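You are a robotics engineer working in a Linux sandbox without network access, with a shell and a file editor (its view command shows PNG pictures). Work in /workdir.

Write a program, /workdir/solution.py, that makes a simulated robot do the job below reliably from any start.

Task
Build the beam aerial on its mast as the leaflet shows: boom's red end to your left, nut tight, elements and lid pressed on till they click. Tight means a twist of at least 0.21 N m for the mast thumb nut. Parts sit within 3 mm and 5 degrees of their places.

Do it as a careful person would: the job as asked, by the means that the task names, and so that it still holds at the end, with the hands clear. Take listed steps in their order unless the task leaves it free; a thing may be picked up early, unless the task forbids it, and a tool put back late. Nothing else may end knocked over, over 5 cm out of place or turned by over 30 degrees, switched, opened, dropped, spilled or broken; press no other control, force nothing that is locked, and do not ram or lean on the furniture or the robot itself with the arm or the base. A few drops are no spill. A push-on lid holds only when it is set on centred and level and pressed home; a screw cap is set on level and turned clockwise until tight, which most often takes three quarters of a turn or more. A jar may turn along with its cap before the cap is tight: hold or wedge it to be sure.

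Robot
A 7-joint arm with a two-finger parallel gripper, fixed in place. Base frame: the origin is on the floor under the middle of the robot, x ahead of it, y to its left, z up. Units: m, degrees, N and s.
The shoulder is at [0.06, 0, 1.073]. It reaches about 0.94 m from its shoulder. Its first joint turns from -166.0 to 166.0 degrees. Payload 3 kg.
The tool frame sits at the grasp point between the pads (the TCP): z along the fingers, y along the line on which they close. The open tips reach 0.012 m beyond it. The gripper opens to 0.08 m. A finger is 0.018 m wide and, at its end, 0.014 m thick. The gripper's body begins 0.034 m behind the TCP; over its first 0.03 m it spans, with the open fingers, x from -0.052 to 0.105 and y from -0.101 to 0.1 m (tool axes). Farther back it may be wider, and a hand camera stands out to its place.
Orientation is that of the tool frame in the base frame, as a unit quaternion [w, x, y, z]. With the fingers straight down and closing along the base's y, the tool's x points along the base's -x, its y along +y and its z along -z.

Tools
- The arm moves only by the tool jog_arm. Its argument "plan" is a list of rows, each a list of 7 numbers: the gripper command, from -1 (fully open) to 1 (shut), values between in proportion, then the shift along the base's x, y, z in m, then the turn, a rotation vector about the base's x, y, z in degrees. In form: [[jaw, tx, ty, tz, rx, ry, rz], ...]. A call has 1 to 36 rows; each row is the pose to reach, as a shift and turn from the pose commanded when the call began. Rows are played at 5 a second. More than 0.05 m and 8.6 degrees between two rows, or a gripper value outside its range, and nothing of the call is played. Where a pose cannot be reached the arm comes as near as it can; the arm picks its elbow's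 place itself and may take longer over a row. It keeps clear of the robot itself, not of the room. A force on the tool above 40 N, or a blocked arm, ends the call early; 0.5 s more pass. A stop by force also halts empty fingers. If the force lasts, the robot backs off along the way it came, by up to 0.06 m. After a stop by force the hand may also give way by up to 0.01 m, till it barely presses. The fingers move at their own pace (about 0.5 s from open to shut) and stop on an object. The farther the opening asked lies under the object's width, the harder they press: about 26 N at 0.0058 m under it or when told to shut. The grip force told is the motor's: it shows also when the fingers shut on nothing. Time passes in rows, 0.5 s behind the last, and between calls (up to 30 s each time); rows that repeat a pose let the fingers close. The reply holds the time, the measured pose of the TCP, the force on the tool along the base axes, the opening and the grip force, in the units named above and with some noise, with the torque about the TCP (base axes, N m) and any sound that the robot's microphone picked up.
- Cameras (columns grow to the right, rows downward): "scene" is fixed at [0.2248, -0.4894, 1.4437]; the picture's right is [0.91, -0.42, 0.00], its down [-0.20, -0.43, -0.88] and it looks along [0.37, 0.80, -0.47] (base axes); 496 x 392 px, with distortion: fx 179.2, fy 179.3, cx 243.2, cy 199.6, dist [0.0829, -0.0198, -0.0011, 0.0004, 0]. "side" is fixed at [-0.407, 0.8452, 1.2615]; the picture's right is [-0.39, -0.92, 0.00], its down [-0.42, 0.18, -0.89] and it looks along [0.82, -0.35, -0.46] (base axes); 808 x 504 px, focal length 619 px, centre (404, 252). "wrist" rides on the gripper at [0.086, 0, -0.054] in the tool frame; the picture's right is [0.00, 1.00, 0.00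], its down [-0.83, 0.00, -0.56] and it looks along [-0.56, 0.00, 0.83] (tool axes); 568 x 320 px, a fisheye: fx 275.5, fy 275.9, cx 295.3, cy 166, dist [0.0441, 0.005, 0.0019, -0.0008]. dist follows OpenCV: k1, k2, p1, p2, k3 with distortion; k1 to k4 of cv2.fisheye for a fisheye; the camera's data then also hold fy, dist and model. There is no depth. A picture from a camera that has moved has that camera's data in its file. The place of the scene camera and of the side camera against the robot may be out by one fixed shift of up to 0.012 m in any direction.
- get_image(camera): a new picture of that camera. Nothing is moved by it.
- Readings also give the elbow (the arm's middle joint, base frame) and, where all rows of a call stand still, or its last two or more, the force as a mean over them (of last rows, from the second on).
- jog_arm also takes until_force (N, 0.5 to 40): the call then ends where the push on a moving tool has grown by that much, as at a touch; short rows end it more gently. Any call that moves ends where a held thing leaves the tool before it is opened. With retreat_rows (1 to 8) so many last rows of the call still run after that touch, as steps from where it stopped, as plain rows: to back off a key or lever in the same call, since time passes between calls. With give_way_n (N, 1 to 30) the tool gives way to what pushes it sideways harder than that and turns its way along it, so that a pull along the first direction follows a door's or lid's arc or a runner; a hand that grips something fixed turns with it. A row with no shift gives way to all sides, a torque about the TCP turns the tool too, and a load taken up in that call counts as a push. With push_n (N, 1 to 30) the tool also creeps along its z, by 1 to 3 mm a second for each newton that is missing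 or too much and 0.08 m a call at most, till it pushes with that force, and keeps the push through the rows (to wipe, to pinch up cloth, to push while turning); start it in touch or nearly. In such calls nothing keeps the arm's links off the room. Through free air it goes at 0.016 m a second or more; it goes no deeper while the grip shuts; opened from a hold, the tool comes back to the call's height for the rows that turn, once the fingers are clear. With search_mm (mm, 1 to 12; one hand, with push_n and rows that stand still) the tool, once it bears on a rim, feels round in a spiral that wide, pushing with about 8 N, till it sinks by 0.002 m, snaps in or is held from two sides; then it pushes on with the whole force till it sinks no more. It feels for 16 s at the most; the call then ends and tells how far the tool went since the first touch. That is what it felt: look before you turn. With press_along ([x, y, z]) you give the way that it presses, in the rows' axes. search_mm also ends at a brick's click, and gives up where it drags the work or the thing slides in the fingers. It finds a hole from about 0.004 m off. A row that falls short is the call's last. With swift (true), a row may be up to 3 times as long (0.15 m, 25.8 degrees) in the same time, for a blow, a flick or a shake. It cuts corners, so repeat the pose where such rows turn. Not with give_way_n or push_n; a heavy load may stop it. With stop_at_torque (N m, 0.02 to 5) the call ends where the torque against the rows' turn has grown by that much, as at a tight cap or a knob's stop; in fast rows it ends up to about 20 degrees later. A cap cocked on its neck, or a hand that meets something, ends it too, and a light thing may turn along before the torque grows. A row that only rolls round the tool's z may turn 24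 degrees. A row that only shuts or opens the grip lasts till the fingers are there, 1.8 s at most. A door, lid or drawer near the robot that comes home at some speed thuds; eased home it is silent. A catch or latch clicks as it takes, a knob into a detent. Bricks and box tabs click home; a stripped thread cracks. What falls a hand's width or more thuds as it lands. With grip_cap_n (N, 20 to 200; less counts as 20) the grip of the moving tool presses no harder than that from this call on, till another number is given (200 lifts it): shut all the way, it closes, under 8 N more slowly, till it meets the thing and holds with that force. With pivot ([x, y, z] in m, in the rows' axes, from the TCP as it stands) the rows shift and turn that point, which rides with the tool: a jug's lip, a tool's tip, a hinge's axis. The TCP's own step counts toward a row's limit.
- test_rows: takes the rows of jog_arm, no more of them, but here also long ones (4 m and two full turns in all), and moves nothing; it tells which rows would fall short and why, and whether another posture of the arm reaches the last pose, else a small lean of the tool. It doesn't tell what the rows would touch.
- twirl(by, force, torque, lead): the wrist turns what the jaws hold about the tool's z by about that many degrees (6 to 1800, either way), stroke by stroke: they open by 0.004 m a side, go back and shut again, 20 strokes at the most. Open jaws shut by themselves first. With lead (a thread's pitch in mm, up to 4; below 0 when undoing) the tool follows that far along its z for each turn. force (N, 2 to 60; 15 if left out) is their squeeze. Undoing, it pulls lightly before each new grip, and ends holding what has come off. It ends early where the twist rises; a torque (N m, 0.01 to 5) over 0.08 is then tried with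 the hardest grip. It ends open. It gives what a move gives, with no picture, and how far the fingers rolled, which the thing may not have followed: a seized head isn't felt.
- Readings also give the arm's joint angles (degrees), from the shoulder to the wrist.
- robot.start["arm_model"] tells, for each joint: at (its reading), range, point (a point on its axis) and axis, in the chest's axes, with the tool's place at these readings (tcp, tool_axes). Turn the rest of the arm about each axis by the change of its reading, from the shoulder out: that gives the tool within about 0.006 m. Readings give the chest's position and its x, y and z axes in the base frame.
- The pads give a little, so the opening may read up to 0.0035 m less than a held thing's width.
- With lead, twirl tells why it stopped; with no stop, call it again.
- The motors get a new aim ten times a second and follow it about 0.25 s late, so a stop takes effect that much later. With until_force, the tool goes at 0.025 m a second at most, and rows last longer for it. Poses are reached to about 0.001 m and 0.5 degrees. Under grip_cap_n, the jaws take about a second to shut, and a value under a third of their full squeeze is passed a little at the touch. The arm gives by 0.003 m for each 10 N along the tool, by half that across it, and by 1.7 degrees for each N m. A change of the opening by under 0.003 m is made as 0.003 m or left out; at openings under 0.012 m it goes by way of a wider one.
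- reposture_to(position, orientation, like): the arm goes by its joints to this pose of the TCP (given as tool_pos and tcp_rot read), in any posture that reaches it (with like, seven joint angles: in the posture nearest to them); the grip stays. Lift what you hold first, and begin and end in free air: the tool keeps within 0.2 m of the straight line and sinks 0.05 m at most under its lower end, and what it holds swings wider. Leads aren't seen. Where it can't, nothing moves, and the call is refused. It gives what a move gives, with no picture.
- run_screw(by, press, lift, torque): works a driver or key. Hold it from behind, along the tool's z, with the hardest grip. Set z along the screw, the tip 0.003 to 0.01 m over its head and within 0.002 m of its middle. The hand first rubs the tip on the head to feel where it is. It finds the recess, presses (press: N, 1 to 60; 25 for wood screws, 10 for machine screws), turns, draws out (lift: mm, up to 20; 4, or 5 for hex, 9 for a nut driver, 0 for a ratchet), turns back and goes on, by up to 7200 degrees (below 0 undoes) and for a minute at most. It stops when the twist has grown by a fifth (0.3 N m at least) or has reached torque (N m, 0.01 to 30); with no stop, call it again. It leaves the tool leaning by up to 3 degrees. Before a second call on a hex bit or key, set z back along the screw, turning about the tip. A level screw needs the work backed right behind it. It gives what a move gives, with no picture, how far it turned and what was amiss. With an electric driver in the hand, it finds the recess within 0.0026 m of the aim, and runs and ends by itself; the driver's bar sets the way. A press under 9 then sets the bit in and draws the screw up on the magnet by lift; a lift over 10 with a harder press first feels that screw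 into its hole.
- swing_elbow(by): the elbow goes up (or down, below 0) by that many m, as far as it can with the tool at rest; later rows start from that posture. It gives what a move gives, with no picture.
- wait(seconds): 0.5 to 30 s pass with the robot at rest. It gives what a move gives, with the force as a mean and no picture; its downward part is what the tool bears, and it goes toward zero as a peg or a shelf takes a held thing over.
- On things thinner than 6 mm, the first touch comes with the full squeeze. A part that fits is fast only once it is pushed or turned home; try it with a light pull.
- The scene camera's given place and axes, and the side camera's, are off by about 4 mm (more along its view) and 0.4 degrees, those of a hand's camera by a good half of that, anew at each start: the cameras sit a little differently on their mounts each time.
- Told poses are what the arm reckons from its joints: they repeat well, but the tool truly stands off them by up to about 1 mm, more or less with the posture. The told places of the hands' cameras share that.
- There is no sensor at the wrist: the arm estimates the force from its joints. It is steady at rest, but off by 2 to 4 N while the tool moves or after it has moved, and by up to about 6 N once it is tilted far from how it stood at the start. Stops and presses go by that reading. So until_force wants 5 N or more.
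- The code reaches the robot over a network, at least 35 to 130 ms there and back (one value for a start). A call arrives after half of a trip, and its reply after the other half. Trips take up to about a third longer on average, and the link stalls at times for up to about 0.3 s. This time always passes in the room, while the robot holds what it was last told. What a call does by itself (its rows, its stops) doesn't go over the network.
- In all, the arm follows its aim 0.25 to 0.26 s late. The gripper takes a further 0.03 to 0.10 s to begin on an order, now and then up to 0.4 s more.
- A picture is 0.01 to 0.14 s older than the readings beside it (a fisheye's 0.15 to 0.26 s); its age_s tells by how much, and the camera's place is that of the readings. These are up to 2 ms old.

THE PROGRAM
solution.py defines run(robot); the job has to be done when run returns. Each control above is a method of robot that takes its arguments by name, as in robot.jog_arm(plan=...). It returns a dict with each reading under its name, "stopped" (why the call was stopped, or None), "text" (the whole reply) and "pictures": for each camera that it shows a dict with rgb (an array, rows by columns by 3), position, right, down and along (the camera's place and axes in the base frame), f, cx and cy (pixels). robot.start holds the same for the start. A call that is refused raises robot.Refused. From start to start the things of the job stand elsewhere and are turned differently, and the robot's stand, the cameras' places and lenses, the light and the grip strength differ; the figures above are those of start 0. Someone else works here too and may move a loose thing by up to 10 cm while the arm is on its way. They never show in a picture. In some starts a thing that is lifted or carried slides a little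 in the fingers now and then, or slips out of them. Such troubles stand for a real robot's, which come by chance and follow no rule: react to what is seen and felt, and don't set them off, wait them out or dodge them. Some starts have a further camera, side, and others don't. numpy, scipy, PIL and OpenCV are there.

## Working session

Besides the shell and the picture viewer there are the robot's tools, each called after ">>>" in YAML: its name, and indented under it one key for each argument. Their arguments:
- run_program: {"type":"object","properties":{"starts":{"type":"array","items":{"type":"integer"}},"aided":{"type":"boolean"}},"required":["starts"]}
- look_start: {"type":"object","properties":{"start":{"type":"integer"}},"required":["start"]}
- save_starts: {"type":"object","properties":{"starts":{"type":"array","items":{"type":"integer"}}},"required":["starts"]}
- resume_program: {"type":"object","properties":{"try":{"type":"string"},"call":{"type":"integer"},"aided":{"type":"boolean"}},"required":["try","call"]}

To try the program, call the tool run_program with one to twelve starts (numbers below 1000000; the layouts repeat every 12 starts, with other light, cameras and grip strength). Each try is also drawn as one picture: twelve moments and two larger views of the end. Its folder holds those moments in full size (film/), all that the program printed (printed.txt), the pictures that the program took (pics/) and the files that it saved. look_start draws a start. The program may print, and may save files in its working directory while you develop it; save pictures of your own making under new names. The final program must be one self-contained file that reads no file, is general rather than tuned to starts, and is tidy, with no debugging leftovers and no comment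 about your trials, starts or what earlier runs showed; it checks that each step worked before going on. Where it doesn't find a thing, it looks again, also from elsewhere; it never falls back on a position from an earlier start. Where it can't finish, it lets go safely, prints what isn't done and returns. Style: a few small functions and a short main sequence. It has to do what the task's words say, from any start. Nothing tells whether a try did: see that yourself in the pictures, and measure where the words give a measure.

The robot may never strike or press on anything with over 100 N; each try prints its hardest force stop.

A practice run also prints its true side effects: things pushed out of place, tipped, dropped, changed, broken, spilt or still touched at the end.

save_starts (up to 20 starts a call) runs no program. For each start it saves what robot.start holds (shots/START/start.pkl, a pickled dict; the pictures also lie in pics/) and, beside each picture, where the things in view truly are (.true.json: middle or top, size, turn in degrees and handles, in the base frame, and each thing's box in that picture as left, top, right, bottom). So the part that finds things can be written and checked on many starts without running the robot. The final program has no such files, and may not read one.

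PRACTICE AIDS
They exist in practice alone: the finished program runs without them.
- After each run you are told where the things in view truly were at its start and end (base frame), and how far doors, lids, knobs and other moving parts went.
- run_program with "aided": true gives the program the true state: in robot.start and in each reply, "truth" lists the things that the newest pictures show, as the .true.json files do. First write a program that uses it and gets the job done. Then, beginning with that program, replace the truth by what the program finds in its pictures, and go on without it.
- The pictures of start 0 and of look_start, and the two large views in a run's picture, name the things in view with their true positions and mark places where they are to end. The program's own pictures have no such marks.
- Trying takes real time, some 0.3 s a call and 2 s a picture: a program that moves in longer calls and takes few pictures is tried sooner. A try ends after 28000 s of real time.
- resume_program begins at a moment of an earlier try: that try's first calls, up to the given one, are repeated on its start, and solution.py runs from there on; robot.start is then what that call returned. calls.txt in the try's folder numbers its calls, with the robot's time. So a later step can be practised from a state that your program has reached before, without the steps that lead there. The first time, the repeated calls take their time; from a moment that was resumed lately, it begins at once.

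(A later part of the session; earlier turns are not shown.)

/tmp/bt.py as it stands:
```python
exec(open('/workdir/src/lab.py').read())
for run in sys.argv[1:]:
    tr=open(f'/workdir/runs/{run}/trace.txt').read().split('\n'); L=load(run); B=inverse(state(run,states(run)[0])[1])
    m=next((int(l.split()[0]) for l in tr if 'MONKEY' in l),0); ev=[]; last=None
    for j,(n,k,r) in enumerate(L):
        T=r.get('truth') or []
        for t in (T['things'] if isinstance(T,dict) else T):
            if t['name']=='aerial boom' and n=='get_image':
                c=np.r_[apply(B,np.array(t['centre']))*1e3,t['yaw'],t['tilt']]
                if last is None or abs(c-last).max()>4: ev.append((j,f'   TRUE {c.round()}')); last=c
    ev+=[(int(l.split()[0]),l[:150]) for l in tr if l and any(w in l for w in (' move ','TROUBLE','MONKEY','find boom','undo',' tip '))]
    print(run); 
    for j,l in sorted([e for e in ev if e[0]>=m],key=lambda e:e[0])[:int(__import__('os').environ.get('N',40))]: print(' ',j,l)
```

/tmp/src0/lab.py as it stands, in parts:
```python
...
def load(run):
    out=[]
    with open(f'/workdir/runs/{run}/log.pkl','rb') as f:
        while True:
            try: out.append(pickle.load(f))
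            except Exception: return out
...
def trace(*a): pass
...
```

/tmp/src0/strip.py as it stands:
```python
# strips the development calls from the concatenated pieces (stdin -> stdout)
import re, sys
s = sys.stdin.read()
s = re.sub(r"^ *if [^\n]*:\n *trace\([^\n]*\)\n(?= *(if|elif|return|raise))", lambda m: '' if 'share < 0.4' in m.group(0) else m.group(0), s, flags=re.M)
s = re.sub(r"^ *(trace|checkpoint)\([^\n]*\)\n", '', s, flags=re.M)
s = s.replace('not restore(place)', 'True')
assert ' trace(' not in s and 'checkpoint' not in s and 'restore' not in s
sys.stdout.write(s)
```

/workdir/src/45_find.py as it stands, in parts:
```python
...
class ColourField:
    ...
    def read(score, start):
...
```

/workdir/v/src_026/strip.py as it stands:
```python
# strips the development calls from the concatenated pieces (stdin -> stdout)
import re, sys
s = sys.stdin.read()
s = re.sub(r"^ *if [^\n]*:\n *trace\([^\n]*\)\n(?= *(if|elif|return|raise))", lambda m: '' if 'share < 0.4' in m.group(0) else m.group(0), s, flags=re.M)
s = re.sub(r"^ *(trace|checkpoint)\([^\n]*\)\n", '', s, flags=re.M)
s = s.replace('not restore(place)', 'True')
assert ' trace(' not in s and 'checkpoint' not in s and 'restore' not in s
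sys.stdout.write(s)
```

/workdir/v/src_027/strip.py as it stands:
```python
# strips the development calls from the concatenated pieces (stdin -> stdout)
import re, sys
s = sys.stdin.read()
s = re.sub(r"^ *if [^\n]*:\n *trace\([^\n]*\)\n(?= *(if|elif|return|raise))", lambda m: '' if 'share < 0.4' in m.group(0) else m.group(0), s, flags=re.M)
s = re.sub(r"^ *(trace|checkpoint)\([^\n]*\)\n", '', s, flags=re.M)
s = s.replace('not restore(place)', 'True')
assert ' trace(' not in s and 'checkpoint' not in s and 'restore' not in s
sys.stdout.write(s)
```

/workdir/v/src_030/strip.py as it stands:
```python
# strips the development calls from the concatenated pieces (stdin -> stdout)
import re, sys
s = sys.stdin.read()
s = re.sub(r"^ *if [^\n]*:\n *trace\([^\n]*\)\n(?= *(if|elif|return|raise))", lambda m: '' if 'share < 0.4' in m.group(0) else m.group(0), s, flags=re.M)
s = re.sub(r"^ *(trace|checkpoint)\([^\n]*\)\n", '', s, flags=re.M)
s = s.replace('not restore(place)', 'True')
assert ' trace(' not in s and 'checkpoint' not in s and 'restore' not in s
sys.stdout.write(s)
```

>>> run_program:
  starts: [27,28,29,30,31,33]
  aided: true

```text
start 27: the program ran to its end; ended at 1106 s after 414 calls; force stops 0; side effects: none; picture: runs/041_start27/film.png
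truly, at the start (base frame, m): aerial boom middle [0.32, 0.425, 0.747], turned -41.0 degrees; mast thumb nut middle [0.667, 0.496, 0.747], turned -88.0 degrees; white reflector element middle [0.538, 0.443, 0.75], turned 145.0 degrees; black dipole element middle [0.376, 0.536, 0.757], turned -40.0 degrees; red director element middle [0.554, 0.306, 0.75], turned 143.0 degrees; orange director element middle [0.251, 0.664, 0.75], turned -48.0 degrees; yellow director element middle [0.469, 0.47, 0.75], turned -31.0 degrees; green director element middle [0.353, 0.628, 0.753], turned -25.0 degrees; blue director element middle [0.539, 0.372, 0.753], turned -42.0 degrees; purple director element middle [0.412, 0.497, 0.753], turned -50.0 degrees; dipole lid middle [0.478, 0.686, 0.746], turned 61.0 degrees; swab tube middle [0.651, 0.156, 0.783], turned -35.0 degrees
truly, at the end (base frame, m): aerial boom middle [0.532, 0.579, 0.807], turned -44.0 degrees; mast thumb nut middle [0.534, 0.576, 0.822], turned -52.0 degrees; white reflector element middle [0.406, 0.7, 0.817], turned -44.0 degrees; black dipole element middle [0.374, 0.535, 0.757], turned -44.0 degrees; red director element middle [0.554, 0.306, 0.75], turned 143.0 degrees; orange director element middle [0.251, 0.664, 0.75], turned -48.0 degrees; yellow director element middle [0.469, 0.47, 0.75], turned -31.0 degrees; green director element middle [0.353, 0.628, 0.753], turned -25.0 degrees; blue director element middle [0.539, 0.372, 0.753], turned -42.0 degrees; purple director element middle [0.41, 0.501, 0.753], turned -40.0 degrees; dipole lid middle [0.278, 0.574, 0.746], turned 13.0 degrees; blue test plug middle [0.258, 0.772, 0.746], turned -45.0 degrees; blue test plug middle [0.221,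 0.809, 0.746], turned -45.0 degrees; blue test lead middle [0.154, 0.706, 0.743]; black test plug middle [0.183, 0.847, 0.746], turned -45.0 degrees; beam aerial leaflet middle [0.741, 0.711, 0.873], turned -51.0 degrees
the nut part is not where it was; looking again
the part slipped out of the fingers; looking again
monkey dropped the boom; looking again
The nut is tight at 0.3 N m.
Not mounted: black, red, orange, yellow, green, blue, purple, lid

start 28: the program ran to its end; ended at 530 s after 174 calls; force stops 0; side effects: none; picture: runs/041_start28/film.png
truly, at the start (base frame, m): aerial boom middle [0.197, 0.5, 0.747], turned -44.0 degrees; mast thumb nut middle [0.568, 0.599, 0.747], turned 85.0 degrees; white reflector element middle [0.504, 0.482, 0.75], turned 24.0 degrees; black dipole element middle [0.309, 0.611, 0.757], turned 129.0 degrees; red director element middle [0.522, 0.323, 0.75], turned 78.0 degrees; orange director element middle [0.146, 0.675, 0.75], turned 119.0 degrees; yellow director element middle [0.388, 0.514, 0.753], turned -38.0 degrees; green director element middle [0.234, 0.635, 0.753], turned -57.0 degrees; blue director element middle [0.397, 0.43, 0.753], turned -43.0 degrees; purple director element middle [0.302, 0.512, 0.753], turned -28.0 degrees; dipole lid middle [0.414, 0.777, 0.746], turned -106.0 degrees; swab tube middle [0.544, 0.191, 0.783], turned -35.0 degrees; flux jar middle [0.605, 0.251, 0.764], turned -35.0 degrees; alcohol bottle middle [0.665, 0.311, 0.789], turned -35.0 degrees
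truly, at the end (base frame, m): aerial boom middle [0.425, 0.614, 0.807], turned -45.0 degrees; mast thumb nut middle [0.428, 0.612, 0.822], turned -3.0 degrees; white reflector element middle [0.301, 0.737, 0.817], turned -44.0 degrees; black dipole element middle [0.309, 0.611, 0.757], turned 129.0 degrees; red director element middle [0.522, 0.323, 0.75], turned 78.0 degrees; orange director element middle [0.176, 0.692, 0.75], turned 129.0 degrees; yellow director element middle [0.388, 0.514, 0.753], turned -38.0 degrees; green director element middle [0.234, 0.635, 0.753], turned -57.0 degrees; blue director element middle [0.398, 0.43, 0.753], turned -40.0 degrees; purple director element middle [0.307, 0.522, 0.753], turned -27.0 degrees; dipole lid middle [0.223, 0.562, 0.746], turned -164.0 degrees; blue test plug middle [0.152, 0.808, 0.746], turned -45.0 degrees; blue test plug middle [0.115, 0.845, 0.746], turned -45.0 degrees; beam aerial leaflet middle [0.568, 0.848, 0.873], turned -42.0 degrees; blue test lead middle [0.048, 0.741, 0.743]; black test plug middle [0.077, 0.882, 0.746], turned -45.0 degrees
monkey dropped the boom; looking again
The nut is tight at 0.22 N m.
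Not mounted: black, red, orange, yellow, green, blue, purple, lid

start 29: the program ran to its end; ended at 1568 s after 514 calls; force stops 0; side effects: none; picture: runs/041_start29/film.png
truly, at the start (base frame, m): aerial boom middle [0.198, 0.483, 0.747], turned -43.0 degrees; mast thumb nut middle [0.567, 0.433, 0.747], turned 127.0 degrees; white reflector element middle [0.489, 0.57, 0.75], turned 54.0 degrees; black dipole element middle [0.233, 0.611, 0.757], turned -43.0 degrees; red director element middle [0.495, 0.377, 0.75], turned -177.0 degrees; orange director element middle [0.149, 0.785, 0.75], turned -81.0 degrees; yellow director element middle [0.37, 0.601, 0.753], turned -41.0 degrees; green director element middle [0.21, 0.656, 0.753], turned -47.0 degrees; blue director element middle [0.365, 0.44, 0.753], turned -59.0 degrees; purple director element middle [0.275, 0.516, 0.753], turned -70.0 degrees; dipole lid middle [0.303, 0.738, 0.746], turned -20.0 degrees
truly, at the end (base frame, m): aerial boom middle [0.39, 0.649, 0.807], turned -45.0 degrees; mast thumb nut middle [0.392, 0.647, 0.822], turned 139.0 degrees; white reflector element middle [0.267, 0.772, 0.817], turned -45.0 degrees; black dipole element middle [0.227, 0.605, 0.757], turned -42.0 degrees; red director element middle [0.495, 0.377, 0.75], turned -177.0 degrees; orange director element middle [0.121, 0.678, 0.753], turned -161.0 degrees; yellow director element middle [0.404, 0.375, 0.753], turned -16.0 degrees; green director element middle [0.21, 0.656, 0.753], turned -47.0 degrees; blue director element middle [0.357, 0.435, 0.753], turned -59.0 degrees; purple director element middle [0.285, 0.518, 0.753], turned -74.0 degrees; dipole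 lid middle [0.301, 0.589, 0.746], turned -46.0 degrees; beam aerial leaflet middle [0.46, 0.846, 0.873], turned -46.0 degrees; blue test plug middle [0.116, 0.843, 0.746], turned -45.0 degrees; blue test plug middle [0.08, 0.88, 0.746], turned -45.0 degrees; blue test lead middle [0.013, 0.777, 0.743]; black test plug middle [0.042, 0.917, 0.746], turned -45.0 degrees
monkey dropped the boom; looking again
The nut is tight at 0.3 N m.
the white part did not go onto its seat; looking again
The nut is tight at 0.3 N m.
Not mounted: black, red, orange, yellow, green, blue, purple, lid

start 30: the program ran to its end; ended at 1322 s after 402 calls; force stops 0; side effects: none; picture: runs/041_start30/film.png
truly, at the start (base frame, m): aerial boom middle [0.398, 0.218, 0.747], turned -42.0 degrees; mast thumb nut middle [0.701, 0.306, 0.747], turned -24.0 degrees; white reflector element middle [0.576, 0.179, 0.753], turned -42.0 degrees; black dipole element middle [0.467, 0.349, 0.757], turned -41.0 degrees; red director element middle [0.801, 0.139, 0.75], turned 96.0 degrees; orange director element middle [0.317, 0.43, 0.75], turned -87.0 degrees; yellow director element middle [0.595, 0.3, 0.753], turned -34.0 degrees; green director element middle [0.412, 0.391, 0.753], turned -50.0 degrees; blue director element middle [0.619, 0.13, 0.753], turned -35.0 degrees; purple director element middle [0.487, 0.281, 0.75], turned 149.0 degrees; dipole lid middle [0.516, 0.622, 0.746], turned -148.0 degrees; swab tube middle [0.721, -0.057, 0.783], turned -35.0 degrees; flux jar middle [0.781, 0.004, 0.764], turned -35.0 degrees; alcohol bottle middle [0.841, 0.064, 0.789], turned -35.0 degrees
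truly, at the end (base frame, m): aerial boom middle [0.602, 0.367, 0.807], turned -46.0 degrees; mast thumb nut middle [0.605, 0.364, 0.822], turned 102.0 degrees; white reflector element middle [0.481, 0.492, 0.817], turned -46.0 degrees; black dipole element middle [0.467, 0.349, 0.757], turned -41.0 degrees; red director element middle [0.801, 0.139, 0.75], turned 96.0 degrees; orange director element middle [0.316, 0.431, 0.75], turned -87.0 degrees; yellow director element middle [0.528, 0.222, 0.753], turned -15.0 degrees; green director element middle [0.412, 0.391, 0.753], turned -50.0 degrees; blue director element middle [0.619, 0.13, 0.753], turned -35.0 degrees; purple director element middle [0.484, 0.273, 0.75], turned 142.0 degrees; dipole lid middle [0.516, 0.622, 0.746], turned -148.0 degrees; blue test plug middle [0.328, 0.56, 0.746], turned -45.0 degrees; blue test plug middle [0.292, 0.597, 0.746], turned -45.0 degrees; blue test lead middle [0.225, 0.494, 0.743]; black test plug middle [0.254, 0.635, 0.746], turned -45.0 degrees; beam aerial leaflet middle [0.814, 0.461, 0.873], turned -61.0 degrees
monkey dropped the boom; looking again
The nut is tight at 0.3 N m.
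the white part did not go onto its seat; looking again
The nut is tight at 0.3 N m.
Not mounted: black, red, orange, yellow, green, blue, purple, lid

start 31: the program ran to its end; ended at 1332 s after 550 calls; force stops 0; side effects: none; picture: runs/041_start31/film.png
truly, at the start (base frame, m): aerial boom middle [0.408, 0.377, 0.747], turned 3.0 degrees; mast thumb nut middle [0.691, 0.569, 0.747], turned 174.0 degrees; white reflector element middle [0.521, 0.582, 0.753], turned 4.0 degrees; black dipole element middle [0.317, 0.48, 0.757], turned 5.0 degrees; red director element middle [0.666, 0.457, 0.75], turned -166.0 degrees; orange director element middle [0.187, 0.565, 0.75], turned 25.0 degrees; yellow director element middle [0.446, 0.532, 0.75], turned -7.0 degrees; green director element middle [0.248, 0.504, 0.753], turned -2.0 degrees; blue director element middle [0.576, 0.61, 0.753], turned -9.0 degrees; purple director element middle [0.385, 0.496, 0.753], turned -4.0 degrees; dipole lid middle [0.274, 0.75, 0.746], turned -39.0 degrees
truly, at the end (base frame, m): aerial boom middle [0.417, 0.635, 0.807], turned 1.0 degrees; mast thumb nut middle [0.76, 0.641, 0.747], turned 170.0 degrees; white reflector element middle [0.521, 0.582, 0.753], turned 4.0 degrees; black dipole element middle [0.314, 0.483, 0.757], turned 9.0 degrees; red director element middle [0.666, 0.457, 0.75], turned -166.0 degrees; orange director element middle [0.187, 0.565, 0.75], turned 25.0 degrees; yellow director element middle [0.446, 0.532, 0.75], turned -7.0 degrees; green director element middle [0.248, 0.504, 0.753], turned -2.0 degrees; blue director element middle [0.539, 0.467, 0.753], turned -88.0 degrees; purple director element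 middle [0.385, 0.496, 0.753], turned -4.0 degrees; dipole lid middle [0.274, 0.75, 0.746], turned -39.0 degrees; beam aerial leaflet middle [0.551, 0.823, 0.873], turned -2.0 degrees; alcohol bottle middle [0.8, 0.59, 0.789], turned 10.0 degrees; flux jar middle [0.8, 0.505, 0.764], turned 10.0 degrees; swab tube middle [0.8, 0.42, 0.783], turned 10.0 degrees
the nut part is not where it was; looking again
monkey dropped the boom; looking again
the hand cannot get at the nut part; looking again
the hand cannot get at the nut part; looking again
the hand cannot get at the nut part; looking again
the hand cannot get at the nut part; looking again
the hand cannot get at the nut part; looking again
the hand cannot get at the nut part; looking again
the hand cannot get at the nut part; looking again
the hand cannot get at the nut part; looking again
Not mounted: nut, white, black, red, orange, yellow, green, blue, purple, lid

start 33: the program ran to its end; ended at 3937 s after 1333 calls; force stops 0; side effects: none; picture: runs/041_start33/film.png
truly, at the start (base frame, m): aerial boom middle [0.282, 0.437, 0.747], turned -44.0 degrees; mast thumb nut middle [0.483, 0.43, 0.747], turned 135.0 degrees; white reflector element middle [0.468, 0.533, 0.753], turned -43.0 degrees; black dipole element middle [0.339, 0.744, 0.757], turned -35.0 degrees; red director element middle [0.54, 0.355, 0.75], turned -147.0 degrees; orange director element middle [0.131, 0.681, 0.75], turned -88.0 degrees; yellow director element middle [0.273, 0.604, 0.753], turned -50.0 degrees; green director element middle [0.207, 0.626, 0.753], turned -35.0 degrees; blue director element middle [0.54, 0.514, 0.753], turned -66.0 degrees; purple director element middle [0.374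, 0.549, 0.75], turned -47.0 degrees; dipole lid middle [0.294, 0.817, 0.746], turned -56.0 degrees; swab tube middle [0.58, 0.226, 0.783], turned -35.0 degrees; flux jar middle [0.64, 0.286, 0.764], turned -35.0 degrees; alcohol bottle middle [0.7, 0.346, 0.789], turned -35.0 degrees
truly, at the end (base frame, m): aerial boom middle [0.461, 0.649, 0.807], turned -46.0 degrees; mast thumb nut middle [0.463, 0.647, 0.822], turned 88.0 degrees; white reflector element middle [0.339, 0.775, 0.817], turned -46.0 degrees; black dipole element middle [0.393, 0.427, 0.757], turned 43.0 degrees; red director element middle [0.538, 0.357, 0.75], turned -142.0 degrees; orange director element middle [0.131, 0.681, 0.75], turned -88.0 degrees; yellow director element middle [0.259, 0.6, 0.753], turned -64.0 degrees; green director element middle [0.207, 0.626, 0.753], turned -35.0 degrees; blue director element middle [0.541, 0.451, 0.753], turned -164.0 degrees; purple director element middle [0.379, 0.552, 0.75], turned -39.0 degrees; dipole lid middle [0.283, 0.532, 0.746], turned 137.0 degrees; blue test plug middle [0.187, 0.843, 0.746], turned -45.0 degrees; beam aerial leaflet middle [0.585, 0.758, 0.873], turned -47.0 degrees; blue test plug middle [0.15, 0.88, 0.746], turned -45.0 degrees; blue test lead middle [0.084, 0.777, 0.743]; black test plug middle [0.113, 0.917, 0.746], turned -45.0 degrees
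monkey dropped the boom; looking again
the boom part is not where it was; looking again
The nut is tight at 0.22 N m.
the white part did not go onto its seat; looking again
the boom part has shifted in the fingers; looking again
The nut is tight at 0.3 N m.
the white part did not go onto its seat; looking again
the boom part has shifted in the fingers; looking again
the boom part has shifted in the fingers; looking again
the boom part has shifted in the fingers; looking again
The nut is tight at 0.22 N m.
Not mounted: black, red, orange, yellow, green, blue, purple, lid
```

```bash
cd /workdir; export OMP_NUM_THREADS=1; cat /tmp/e2_new.txt; echo ---; cat /tmp/e2.new; cat > /tmp/nt.py <<'E'
exec(open('/workdir/src/lab.py').read())
run,key=sys.argv[1:3]
tr=open(f'/workdir/runs/{run}/trace.txt').read().split('\n'); L=load(run); ev=[]; last=None
for j,(n,k,r) in enumerate(L):
    T=r.get('truth') or []
    for t in (T['things'] if isinstance(T,dict) else T):
        if key in t['name'] and 'test' not in t['name']:
            c=np.array(t['centre'])*1e3
            if last is None or abs(c-last).max()>4: ev.append((j,f'   TRUE {c.round()} tool {r.get("tool_pos")}')); last=c
ev+=[(int(l.split()[0]),l[:120]) for l in tr if l and any(w in l for w in (' move ','TROUBLE','MONKEY'))]
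for j,l in sorted(ev,key=lambda e:e[0])[:int(sys.argv[3])]: print(' ',j,l)
E
python3 /tmp/nt.py 041_start31 nut 10; python3 /tmp/nt.py 022_start31 nut 10; cat runs/022_start31/printed.txt
```

```text
022_start32_116 72 nut WRONG 0.43 569mm t0 vs 0 dyaw 0
022_start32_169 59 nut low 0.28 t0
022_start32_222 49 nut low 0.28 t0
022_start32_299 66 nut low 0.35 t0
022_start32_92 34 nut low 0.29 t0
024_start54_360 14 white WRONG 0.70 5mm t0 vs 0 dyaw -1; blue WRONG 0.62 36mm t0 vs 0 dyaw -3
024_start54_412 14 white WRONG 0.71 5mm t0 vs 0 dyaw -1; blue WRONG 0.61 36mm t0 vs 0 dyaw -3
024_start54_438 14 white WRONG 0.71 5mm t0 vs 0 dyaw -2; blue WRONG 0.56 36mm t0 vs 0 dyaw -3
024_start54_464 15 white WRONG 0.69 5mm t0 vs 0 dyaw -2; blue WRONG 0.61 36mm t0 vs 0 dyaw -3
---
022_start32_116 26 nut WRONG 0.43 569mm t0 vs 0 dyaw 0
022_start32_169 20 nut low 0.28 t0
022_start32_222 21 nut low 0.28 t0
022_start32_299 25 nut low 0.35 t0
022_start32_92 20 nut low 0.29 t0
024_start54_360 18 white WRONG 0.70 5mm t0 vs 0 dyaw -1; blue WRONG 0.62 36mm t0 vs 0 dyaw -3
024_start54_412 18 white WRONG 0.71 5mm t0 vs 0 dyaw -1; blue WRONG 0.61 36mm t0 vs 0 dyaw -3
024_start54_438 18 white WRONG 0.71 5mm t0 vs 0 dyaw -2; blue WRONG 0.56 36mm t0 vs 0 dyaw -3
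024_start54_464 19 white WRONG 0.69 5mm t0 vs 0 dyaw -2; blue WRONG 0.61 36mm t0 vs 0 dyaw -3
  0    TRUE [691. 569. 747.] tool [0.4593, 0.086, 1.0495]
  24 24 37 move nut rest 0 lean -25 -25 w27 a78.0 open 41 41 cost 1.0 0.9
  25    TRUE [760. 641. 747.] tool [0.6779, 0.5557, 0.7974]
  27 27 74 TROUBLE the nut part is not where it was
  53 53 112 move blue rest 0 lean -15 -15 w20 a240.0 open 34 34 cost 0.0 0.0
  71 71 169 move boom MOUNT 0 lean 0 0 w15 a216.0 open 29 29 cost 0.0 0.0
  81 81 184 MONKEY boom [439.8 445.2 809.3][ -9.8 179.6  -0. ]
  83 83 186 TROUBLE monkey dropped the boom
  157 157 354 move boom rest 1 lean 0 0 w15 a252.0 open 29 29 cost 0.0 0.0
  248 248 586 move boom MOUNT 0 lean 0 0 w15 a216.0 open 29 29 cost 0.0 0.0
  0    TRUE [691. 569. 747.] tool [0.4593, 0.086, 1.0495]
  24 24 37 move nut rest 0 lean 25 25 w27 a78.0 open 41 41 cost 1.1 1.1
  33    TRUE [690. 570. 792.] tool [0.6888, 0.5689, 0.8013]
  34    TRUE [557. 451. 793.] tool [0.5559, 0.4501, 0.8026]
  37    TRUE [556. 451. 772.] tool [0.5549, 0.4501, 0.7818]
  38    TRUE [557. 452. 747.] tool [0.5556, 0.4508, 0.7567]
  42 42 82 move blue rest 0 lean -15 -15 w20 a240.0 open 34 34 cost 0.0 0.0
  60 60 114 move boom MOUNT 0 lean 0 0 w15 a216.0 open 29 29 cost 0.0 0.0
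  81 81 163 move nut MOUNT 0 lean 0 0 w27 a80.0 open 41 41 cost 0.0 0.0
  90    TRUE [556. 452. 792.] tool [0.5559, 0.4517, 0.8001]
The aerial is built.
```

```bash
cd /workdir; export OMP_NUM_THREADS=1; N=110 python3 /tmp/bt.py 041_start33 | grep -v undo | cut -c1-110
```

```text
041_start33
  89 89 173 MONKEY boom [350.2 547.2 809.8][161.4 -79.2   0. ]
  91 91 175 TROUBLE monkey dropped the boom
  96    TRUE [  17. -165.   17.  -55.   83.]
  117 117 214 find boom 0.65 [368.4 522.7 757.7][ 84.5 -41.6 -44. ]
  141 141 280 find boom 0.61 [368.6 523.5 758.7][ 91.1 -45.3 -41.9]
  165 165 345 find boom 0.61 [368.8 523.  759.3][ 90.2 -44.7 -42.3]
  165 165 345 move boom rest 1 lean 13 15 w15 a211.0 open 21 29 cost 1.2 0.0
  168 168 379 TROUBLE the boom part is not where it was
  194 194 418 find boom 0.66 [367.6 522.6 756.7][ 79.6 -39.  -45.4]
  218 218 484 find boom 0.60 [368.7 523.1 758.7][ 90.4 -44.8 -42.3]
  242 242 549 find boom 0.61 [361.1 518.4 749.1][ -2.    3.9 -54.5]
  242 242 549 move boom rest 0 lean 32 35 w15 a158.0 open 21 25 cost 1.2 0.0
  254    TRUE [  89. -268.   52.  -44.   89.]
  260    TRUE [  89. -270.    8.  -44.   90.]
  284 284 638 find boom 0.71 [346.1 398.8 747.7][ 85.1 -34.7 -34.7]
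  308 308 700 find boom 0.77 [346.1 398.9 747.7][ 85.1 -34.7 -34.7]
  332 332 765 find boom 0.75 [346.1 398.9 747.7][ 85.1 -34.7 -34.7]
  332 332 765 move boom rest 1 lean 0 0 w15 a252.0 open 29 29 cost 0.0 0.0
  345    TRUE [ 181. -264.   53.  136.   90.]
  350 350 831 tip None
  354    TRUE [ 181. -256.    7.  134.  180.]
  375 375 868 find boom 0.74 [412. 344. 740.][ -0.    0.  133.8]
  399 399 930 find boom 0.73 [412.3 344.2 740. ][ -0.   -0.  133.8]
  423 423 996 find boom 0.72 [412.2 344.3 740. ][  0.   -0.  133.9]
  423 423 996 move boom MOUNT 0 lean 0 0 w15 a216.0 open 29 29 cost 0.0 0.0
  437    TRUE [ -1.  -4. 113. -45. 180.]
  440    TRUE [ -1.  -4.  97. -46. 180.]
  445 445 1080 move nut MOUNT 0 lean 0 0 w27 a80.0 open 41 41 cost 0.0 0.0
  448    TRUE [  1.  -3.  67. -46. 180.]
  478 478 1342 move white MOUNT 0 lean -15 -15 w20 a167.0 open 34 34 cost 0.0 1.4
  521 521 1412 TROUBLE the white part did not go onto its seat
  572 572 1686 move boom rest 1 lean 0 0 w15 a252.0 open 29 29 cost 0.0 0.0
  585    TRUE [ 182. -263.   54.  136.  180.]
  585 585 1711 TROUBLE the boom part has shifted in the fingers
  594    TRUE [  1.  -3.  67. -45. 180.]
  615 615 1765 find boom 0.37 [433.8 675.2 800.5][  0.1   0.7 134.5]
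  639 639 1828 find boom 0.36 [434.5 674.4 800.5][  0.2   0.7 134.5]
  663 663 1893 find boom 0.37 [433.5 675.5 800.4][  0.2   0.7 134.6]
  663 663 1893 move boom rest 0 lean -5 -5 w15 a209.0 open 29 29 cost 0.3 0.0
  675    TRUE [ -25. -167.   52. -104.  179.]
  681    TRUE [ -25. -168.    7. -104.  180.]
  705 705 1981 find boom 0.73 [326.1 544.9 740. ][   0.    0. -104.]
  729 729 2037 find boom 0.71 [326.1 544.9 740. ][   0.    0. -104.]
  753 753 2102 find boom 0.73 [326.1 544.8 740. ][   0.    0. -104.]
  753 753 2102 move boom MOUNT 0 lean 5 5 w15 a209.0 open 25 29 cost 0.4 0.1
  765    TRUE [ -1.  -3. 112. -45. 180.]
  768    TRUE [ -1.  -2.  97. -45. 180.]
  773 773 2168 move nut MOUNT 0 lean 0 0 w27 a80.0 open 41 41 cost 0.0 0.0
  776    TRUE [  0.  -2.  67. -45. 180.]
  804 804 2384 move white MOUNT 0 lean -15 -15 w20 a167.0 open 34 34 cost 0.0 1.2
  847 847 2458 TROUBLE the white part did not go onto its seat
  898 898 2718 move boom rest 1 lean 0 0 w15 a252.0 open 29 29 cost 0.0 0.0
  911    TRUE [ 183. -264.   52.  136.  180.]
  916 916 2757 tip None
  920    TRUE [ 182. -257.    8.  133.   90.]
  941 941 2795 find boom 0.71 [406.4 336.7 747.7][43.2 99.6 99.6]
  965 965 2850 find boom 0.73 [406.7 336.9 747.7][43.2 99.6 99.6]
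  989 989 2916 find boom 0.70 [406.6 337.  747.7][43.2 99.6 99.6]
  989 989 2916 move boom rest 1 lean 0 0 w15 a252.0 open 29 29 cost 0.0 0.0
  1002    TRUE [ 184. -262.   53.  136.   90.]
  1007 1007 2979 tip None
  1011    TRUE [ 185. -256.    7.  133.    0.]
  1032 1032 3017 find boom 0.73 [414.6 341.  740. ][  0.    0.  133.2]
  1056 1056 3076 find boom 0.74 [414.8 341.2 740. ][  0.   -0.  133.2]
  1080 1080 3142 find boom 0.73 [414.8 341.2 740. ][ -0.   -0.  133.2]
  1080 1080 3142 move boom MOUNT 0 lean 5 5 w15 a209.0 open 29 29 cost 0.0 0.4
  1093    TRUE [ -1.  -6. 112. -45.   0.]
  1093 1093 3194 TROUBLE the boom part has shifted in the fingers
  1102    TRUE [ 186. -256.    7.  133.    0.]
  1123 1123 3247 find boom 0.73 [414.5 340.8 740. ][  0.   0. 133.]
  1123 1123 3247 move boom MOUNT 0 lean 5 5 w15 a209.0 open 29 29 cost 0.0 0.4
  1136    TRUE [ -1.  -6. 113. -45.   1.]
  1136 1136 3294 TROUBLE the boom part has shifted in the fingers
  1145    TRUE [ 187. -257.    7.  133.    0.]
  1166 1166 3346 find boom 0.75 [414.2 339.8 740. ][  0.    0.  133.3]
  1166 1166 3346 move boom MOUNT 0 lean 0 0 w15 a216.0 open 21 29 cost 1.2 0.0
  1180    TRUE [ -1.  -5. 113. -45.   0.]
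  1180 1180 3395 TROUBLE the boom part has shifted in the fingers
  1189    TRUE [ 186. -258.    7.  133.    0.]
  1210 1210 3449 find boom 0.74 [413.4 339.3 740. ][ -0.    0.  132.6]
  1234 1234 3510 find boom 0.76 [413.6 339.4 740. ][ -0.   -0.  132.7]
  1258 1258 3575 find boom 0.73 [413.6 339.4 740. ][ -0.   -0.  132.7]
  1258 1258 3575 move boom MOUNT 0 lean 0 0 w15 a216.0 open 21 29 cost 1.2 0.0
  1272    TRUE [ -2.  -4. 113. -45.   0.]
  1275    TRUE [ -1.  -3.  97. -45.   1.]
  1280 1280 3650 move nut MOUNT 0 lean 0 0 w27 a80.0 open 41 41 cost 0.0 0.0
  1283    TRUE [  1.  -3.  67. -46.   0.]
  1311 1311 3896 move white MOUNT 0 lean 15 15 w20 a167.0 open 34 34 cost 0.0 1.4
  1332 1332 3934 move black MOUNT 0 lean -10 -10 w32 a179.0 open 46 38 cost 0.0 1.3
```

```bash
cd /workdir && ls && cat build.sh && wc -l src/*.py && ls v && ls runs | tail -20
```

```text
__pycache__
build.sh
pics
resume.sh
runs
shots
solution.py
src
start0
v
#!/bin/bash
# build.sh [final] [extra files]: concatenates src/NN_*.py into solution.py; without "final" the recorder is appended
cd /workdir
if [ "$1" = final ]; then cat src/[0-9][0-9]_*.py | python3 src/strip.py > solution.py; else cat src/[0-9][0-9]_*.py "$@" src/dev_tail.py > solution.py; fi
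python3 -m py_compile solution.py && wc -l solution.py
   215 src/10_geometry.py
   120 src/20_pictures.py
   134 src/30_models.py
   105 src/40_fit.py
   119 src/45_find.py
    99 src/50_arm.py
   164 src/55_plan.py
   154 src/57_moves.py
   169 src/60_look.py
   236 src/70_job.py
    39 src/dev_tail.py
    17 src/dimmodels.py
    54 src/dims2.py
    34 src/exp_base.py
    86 src/fitdims.py
    38 src/geo.py
    55 src/lab.py
    23 src/replay.py
    11 src/sheet.py
     8 src/strip.py
    28 src/x_boomdrop.py
    21 src/x_boomlift.py
    12 src/x_down.py
    29 src/x_monkey.py
    18 src/x_survey.py
    18 src/x_tip.py
  2006 total
a.png
b.png
c.png
cases
cols.pkl
fit6.pkl
mast6.pkl
ref.pkl
ref2.pkl
scene.png
side0.png
side1.png
sol_023.py
sol_027.py
sol_030.py
src_016
src_017
src_023
src_026
src_027
src_030
world0.pkl
world1.pkl
world10.pkl
world11.pkl
world2.pkl
world3.pkl
world4.pkl
world5.pkl
world6.pkl
world7.pkl
world8.pkl
world9.pkl
wrist.png
030_start3230
030_start4347
030_start5460
030_start6577
030_start7694
030_start8807
030_start9921
037_start24
037_start25
037_start26
037_start29
038_start25
039_start24
040_start24
041_start27
041_start28
041_start29
041_start30
041_start31
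041_start33
```

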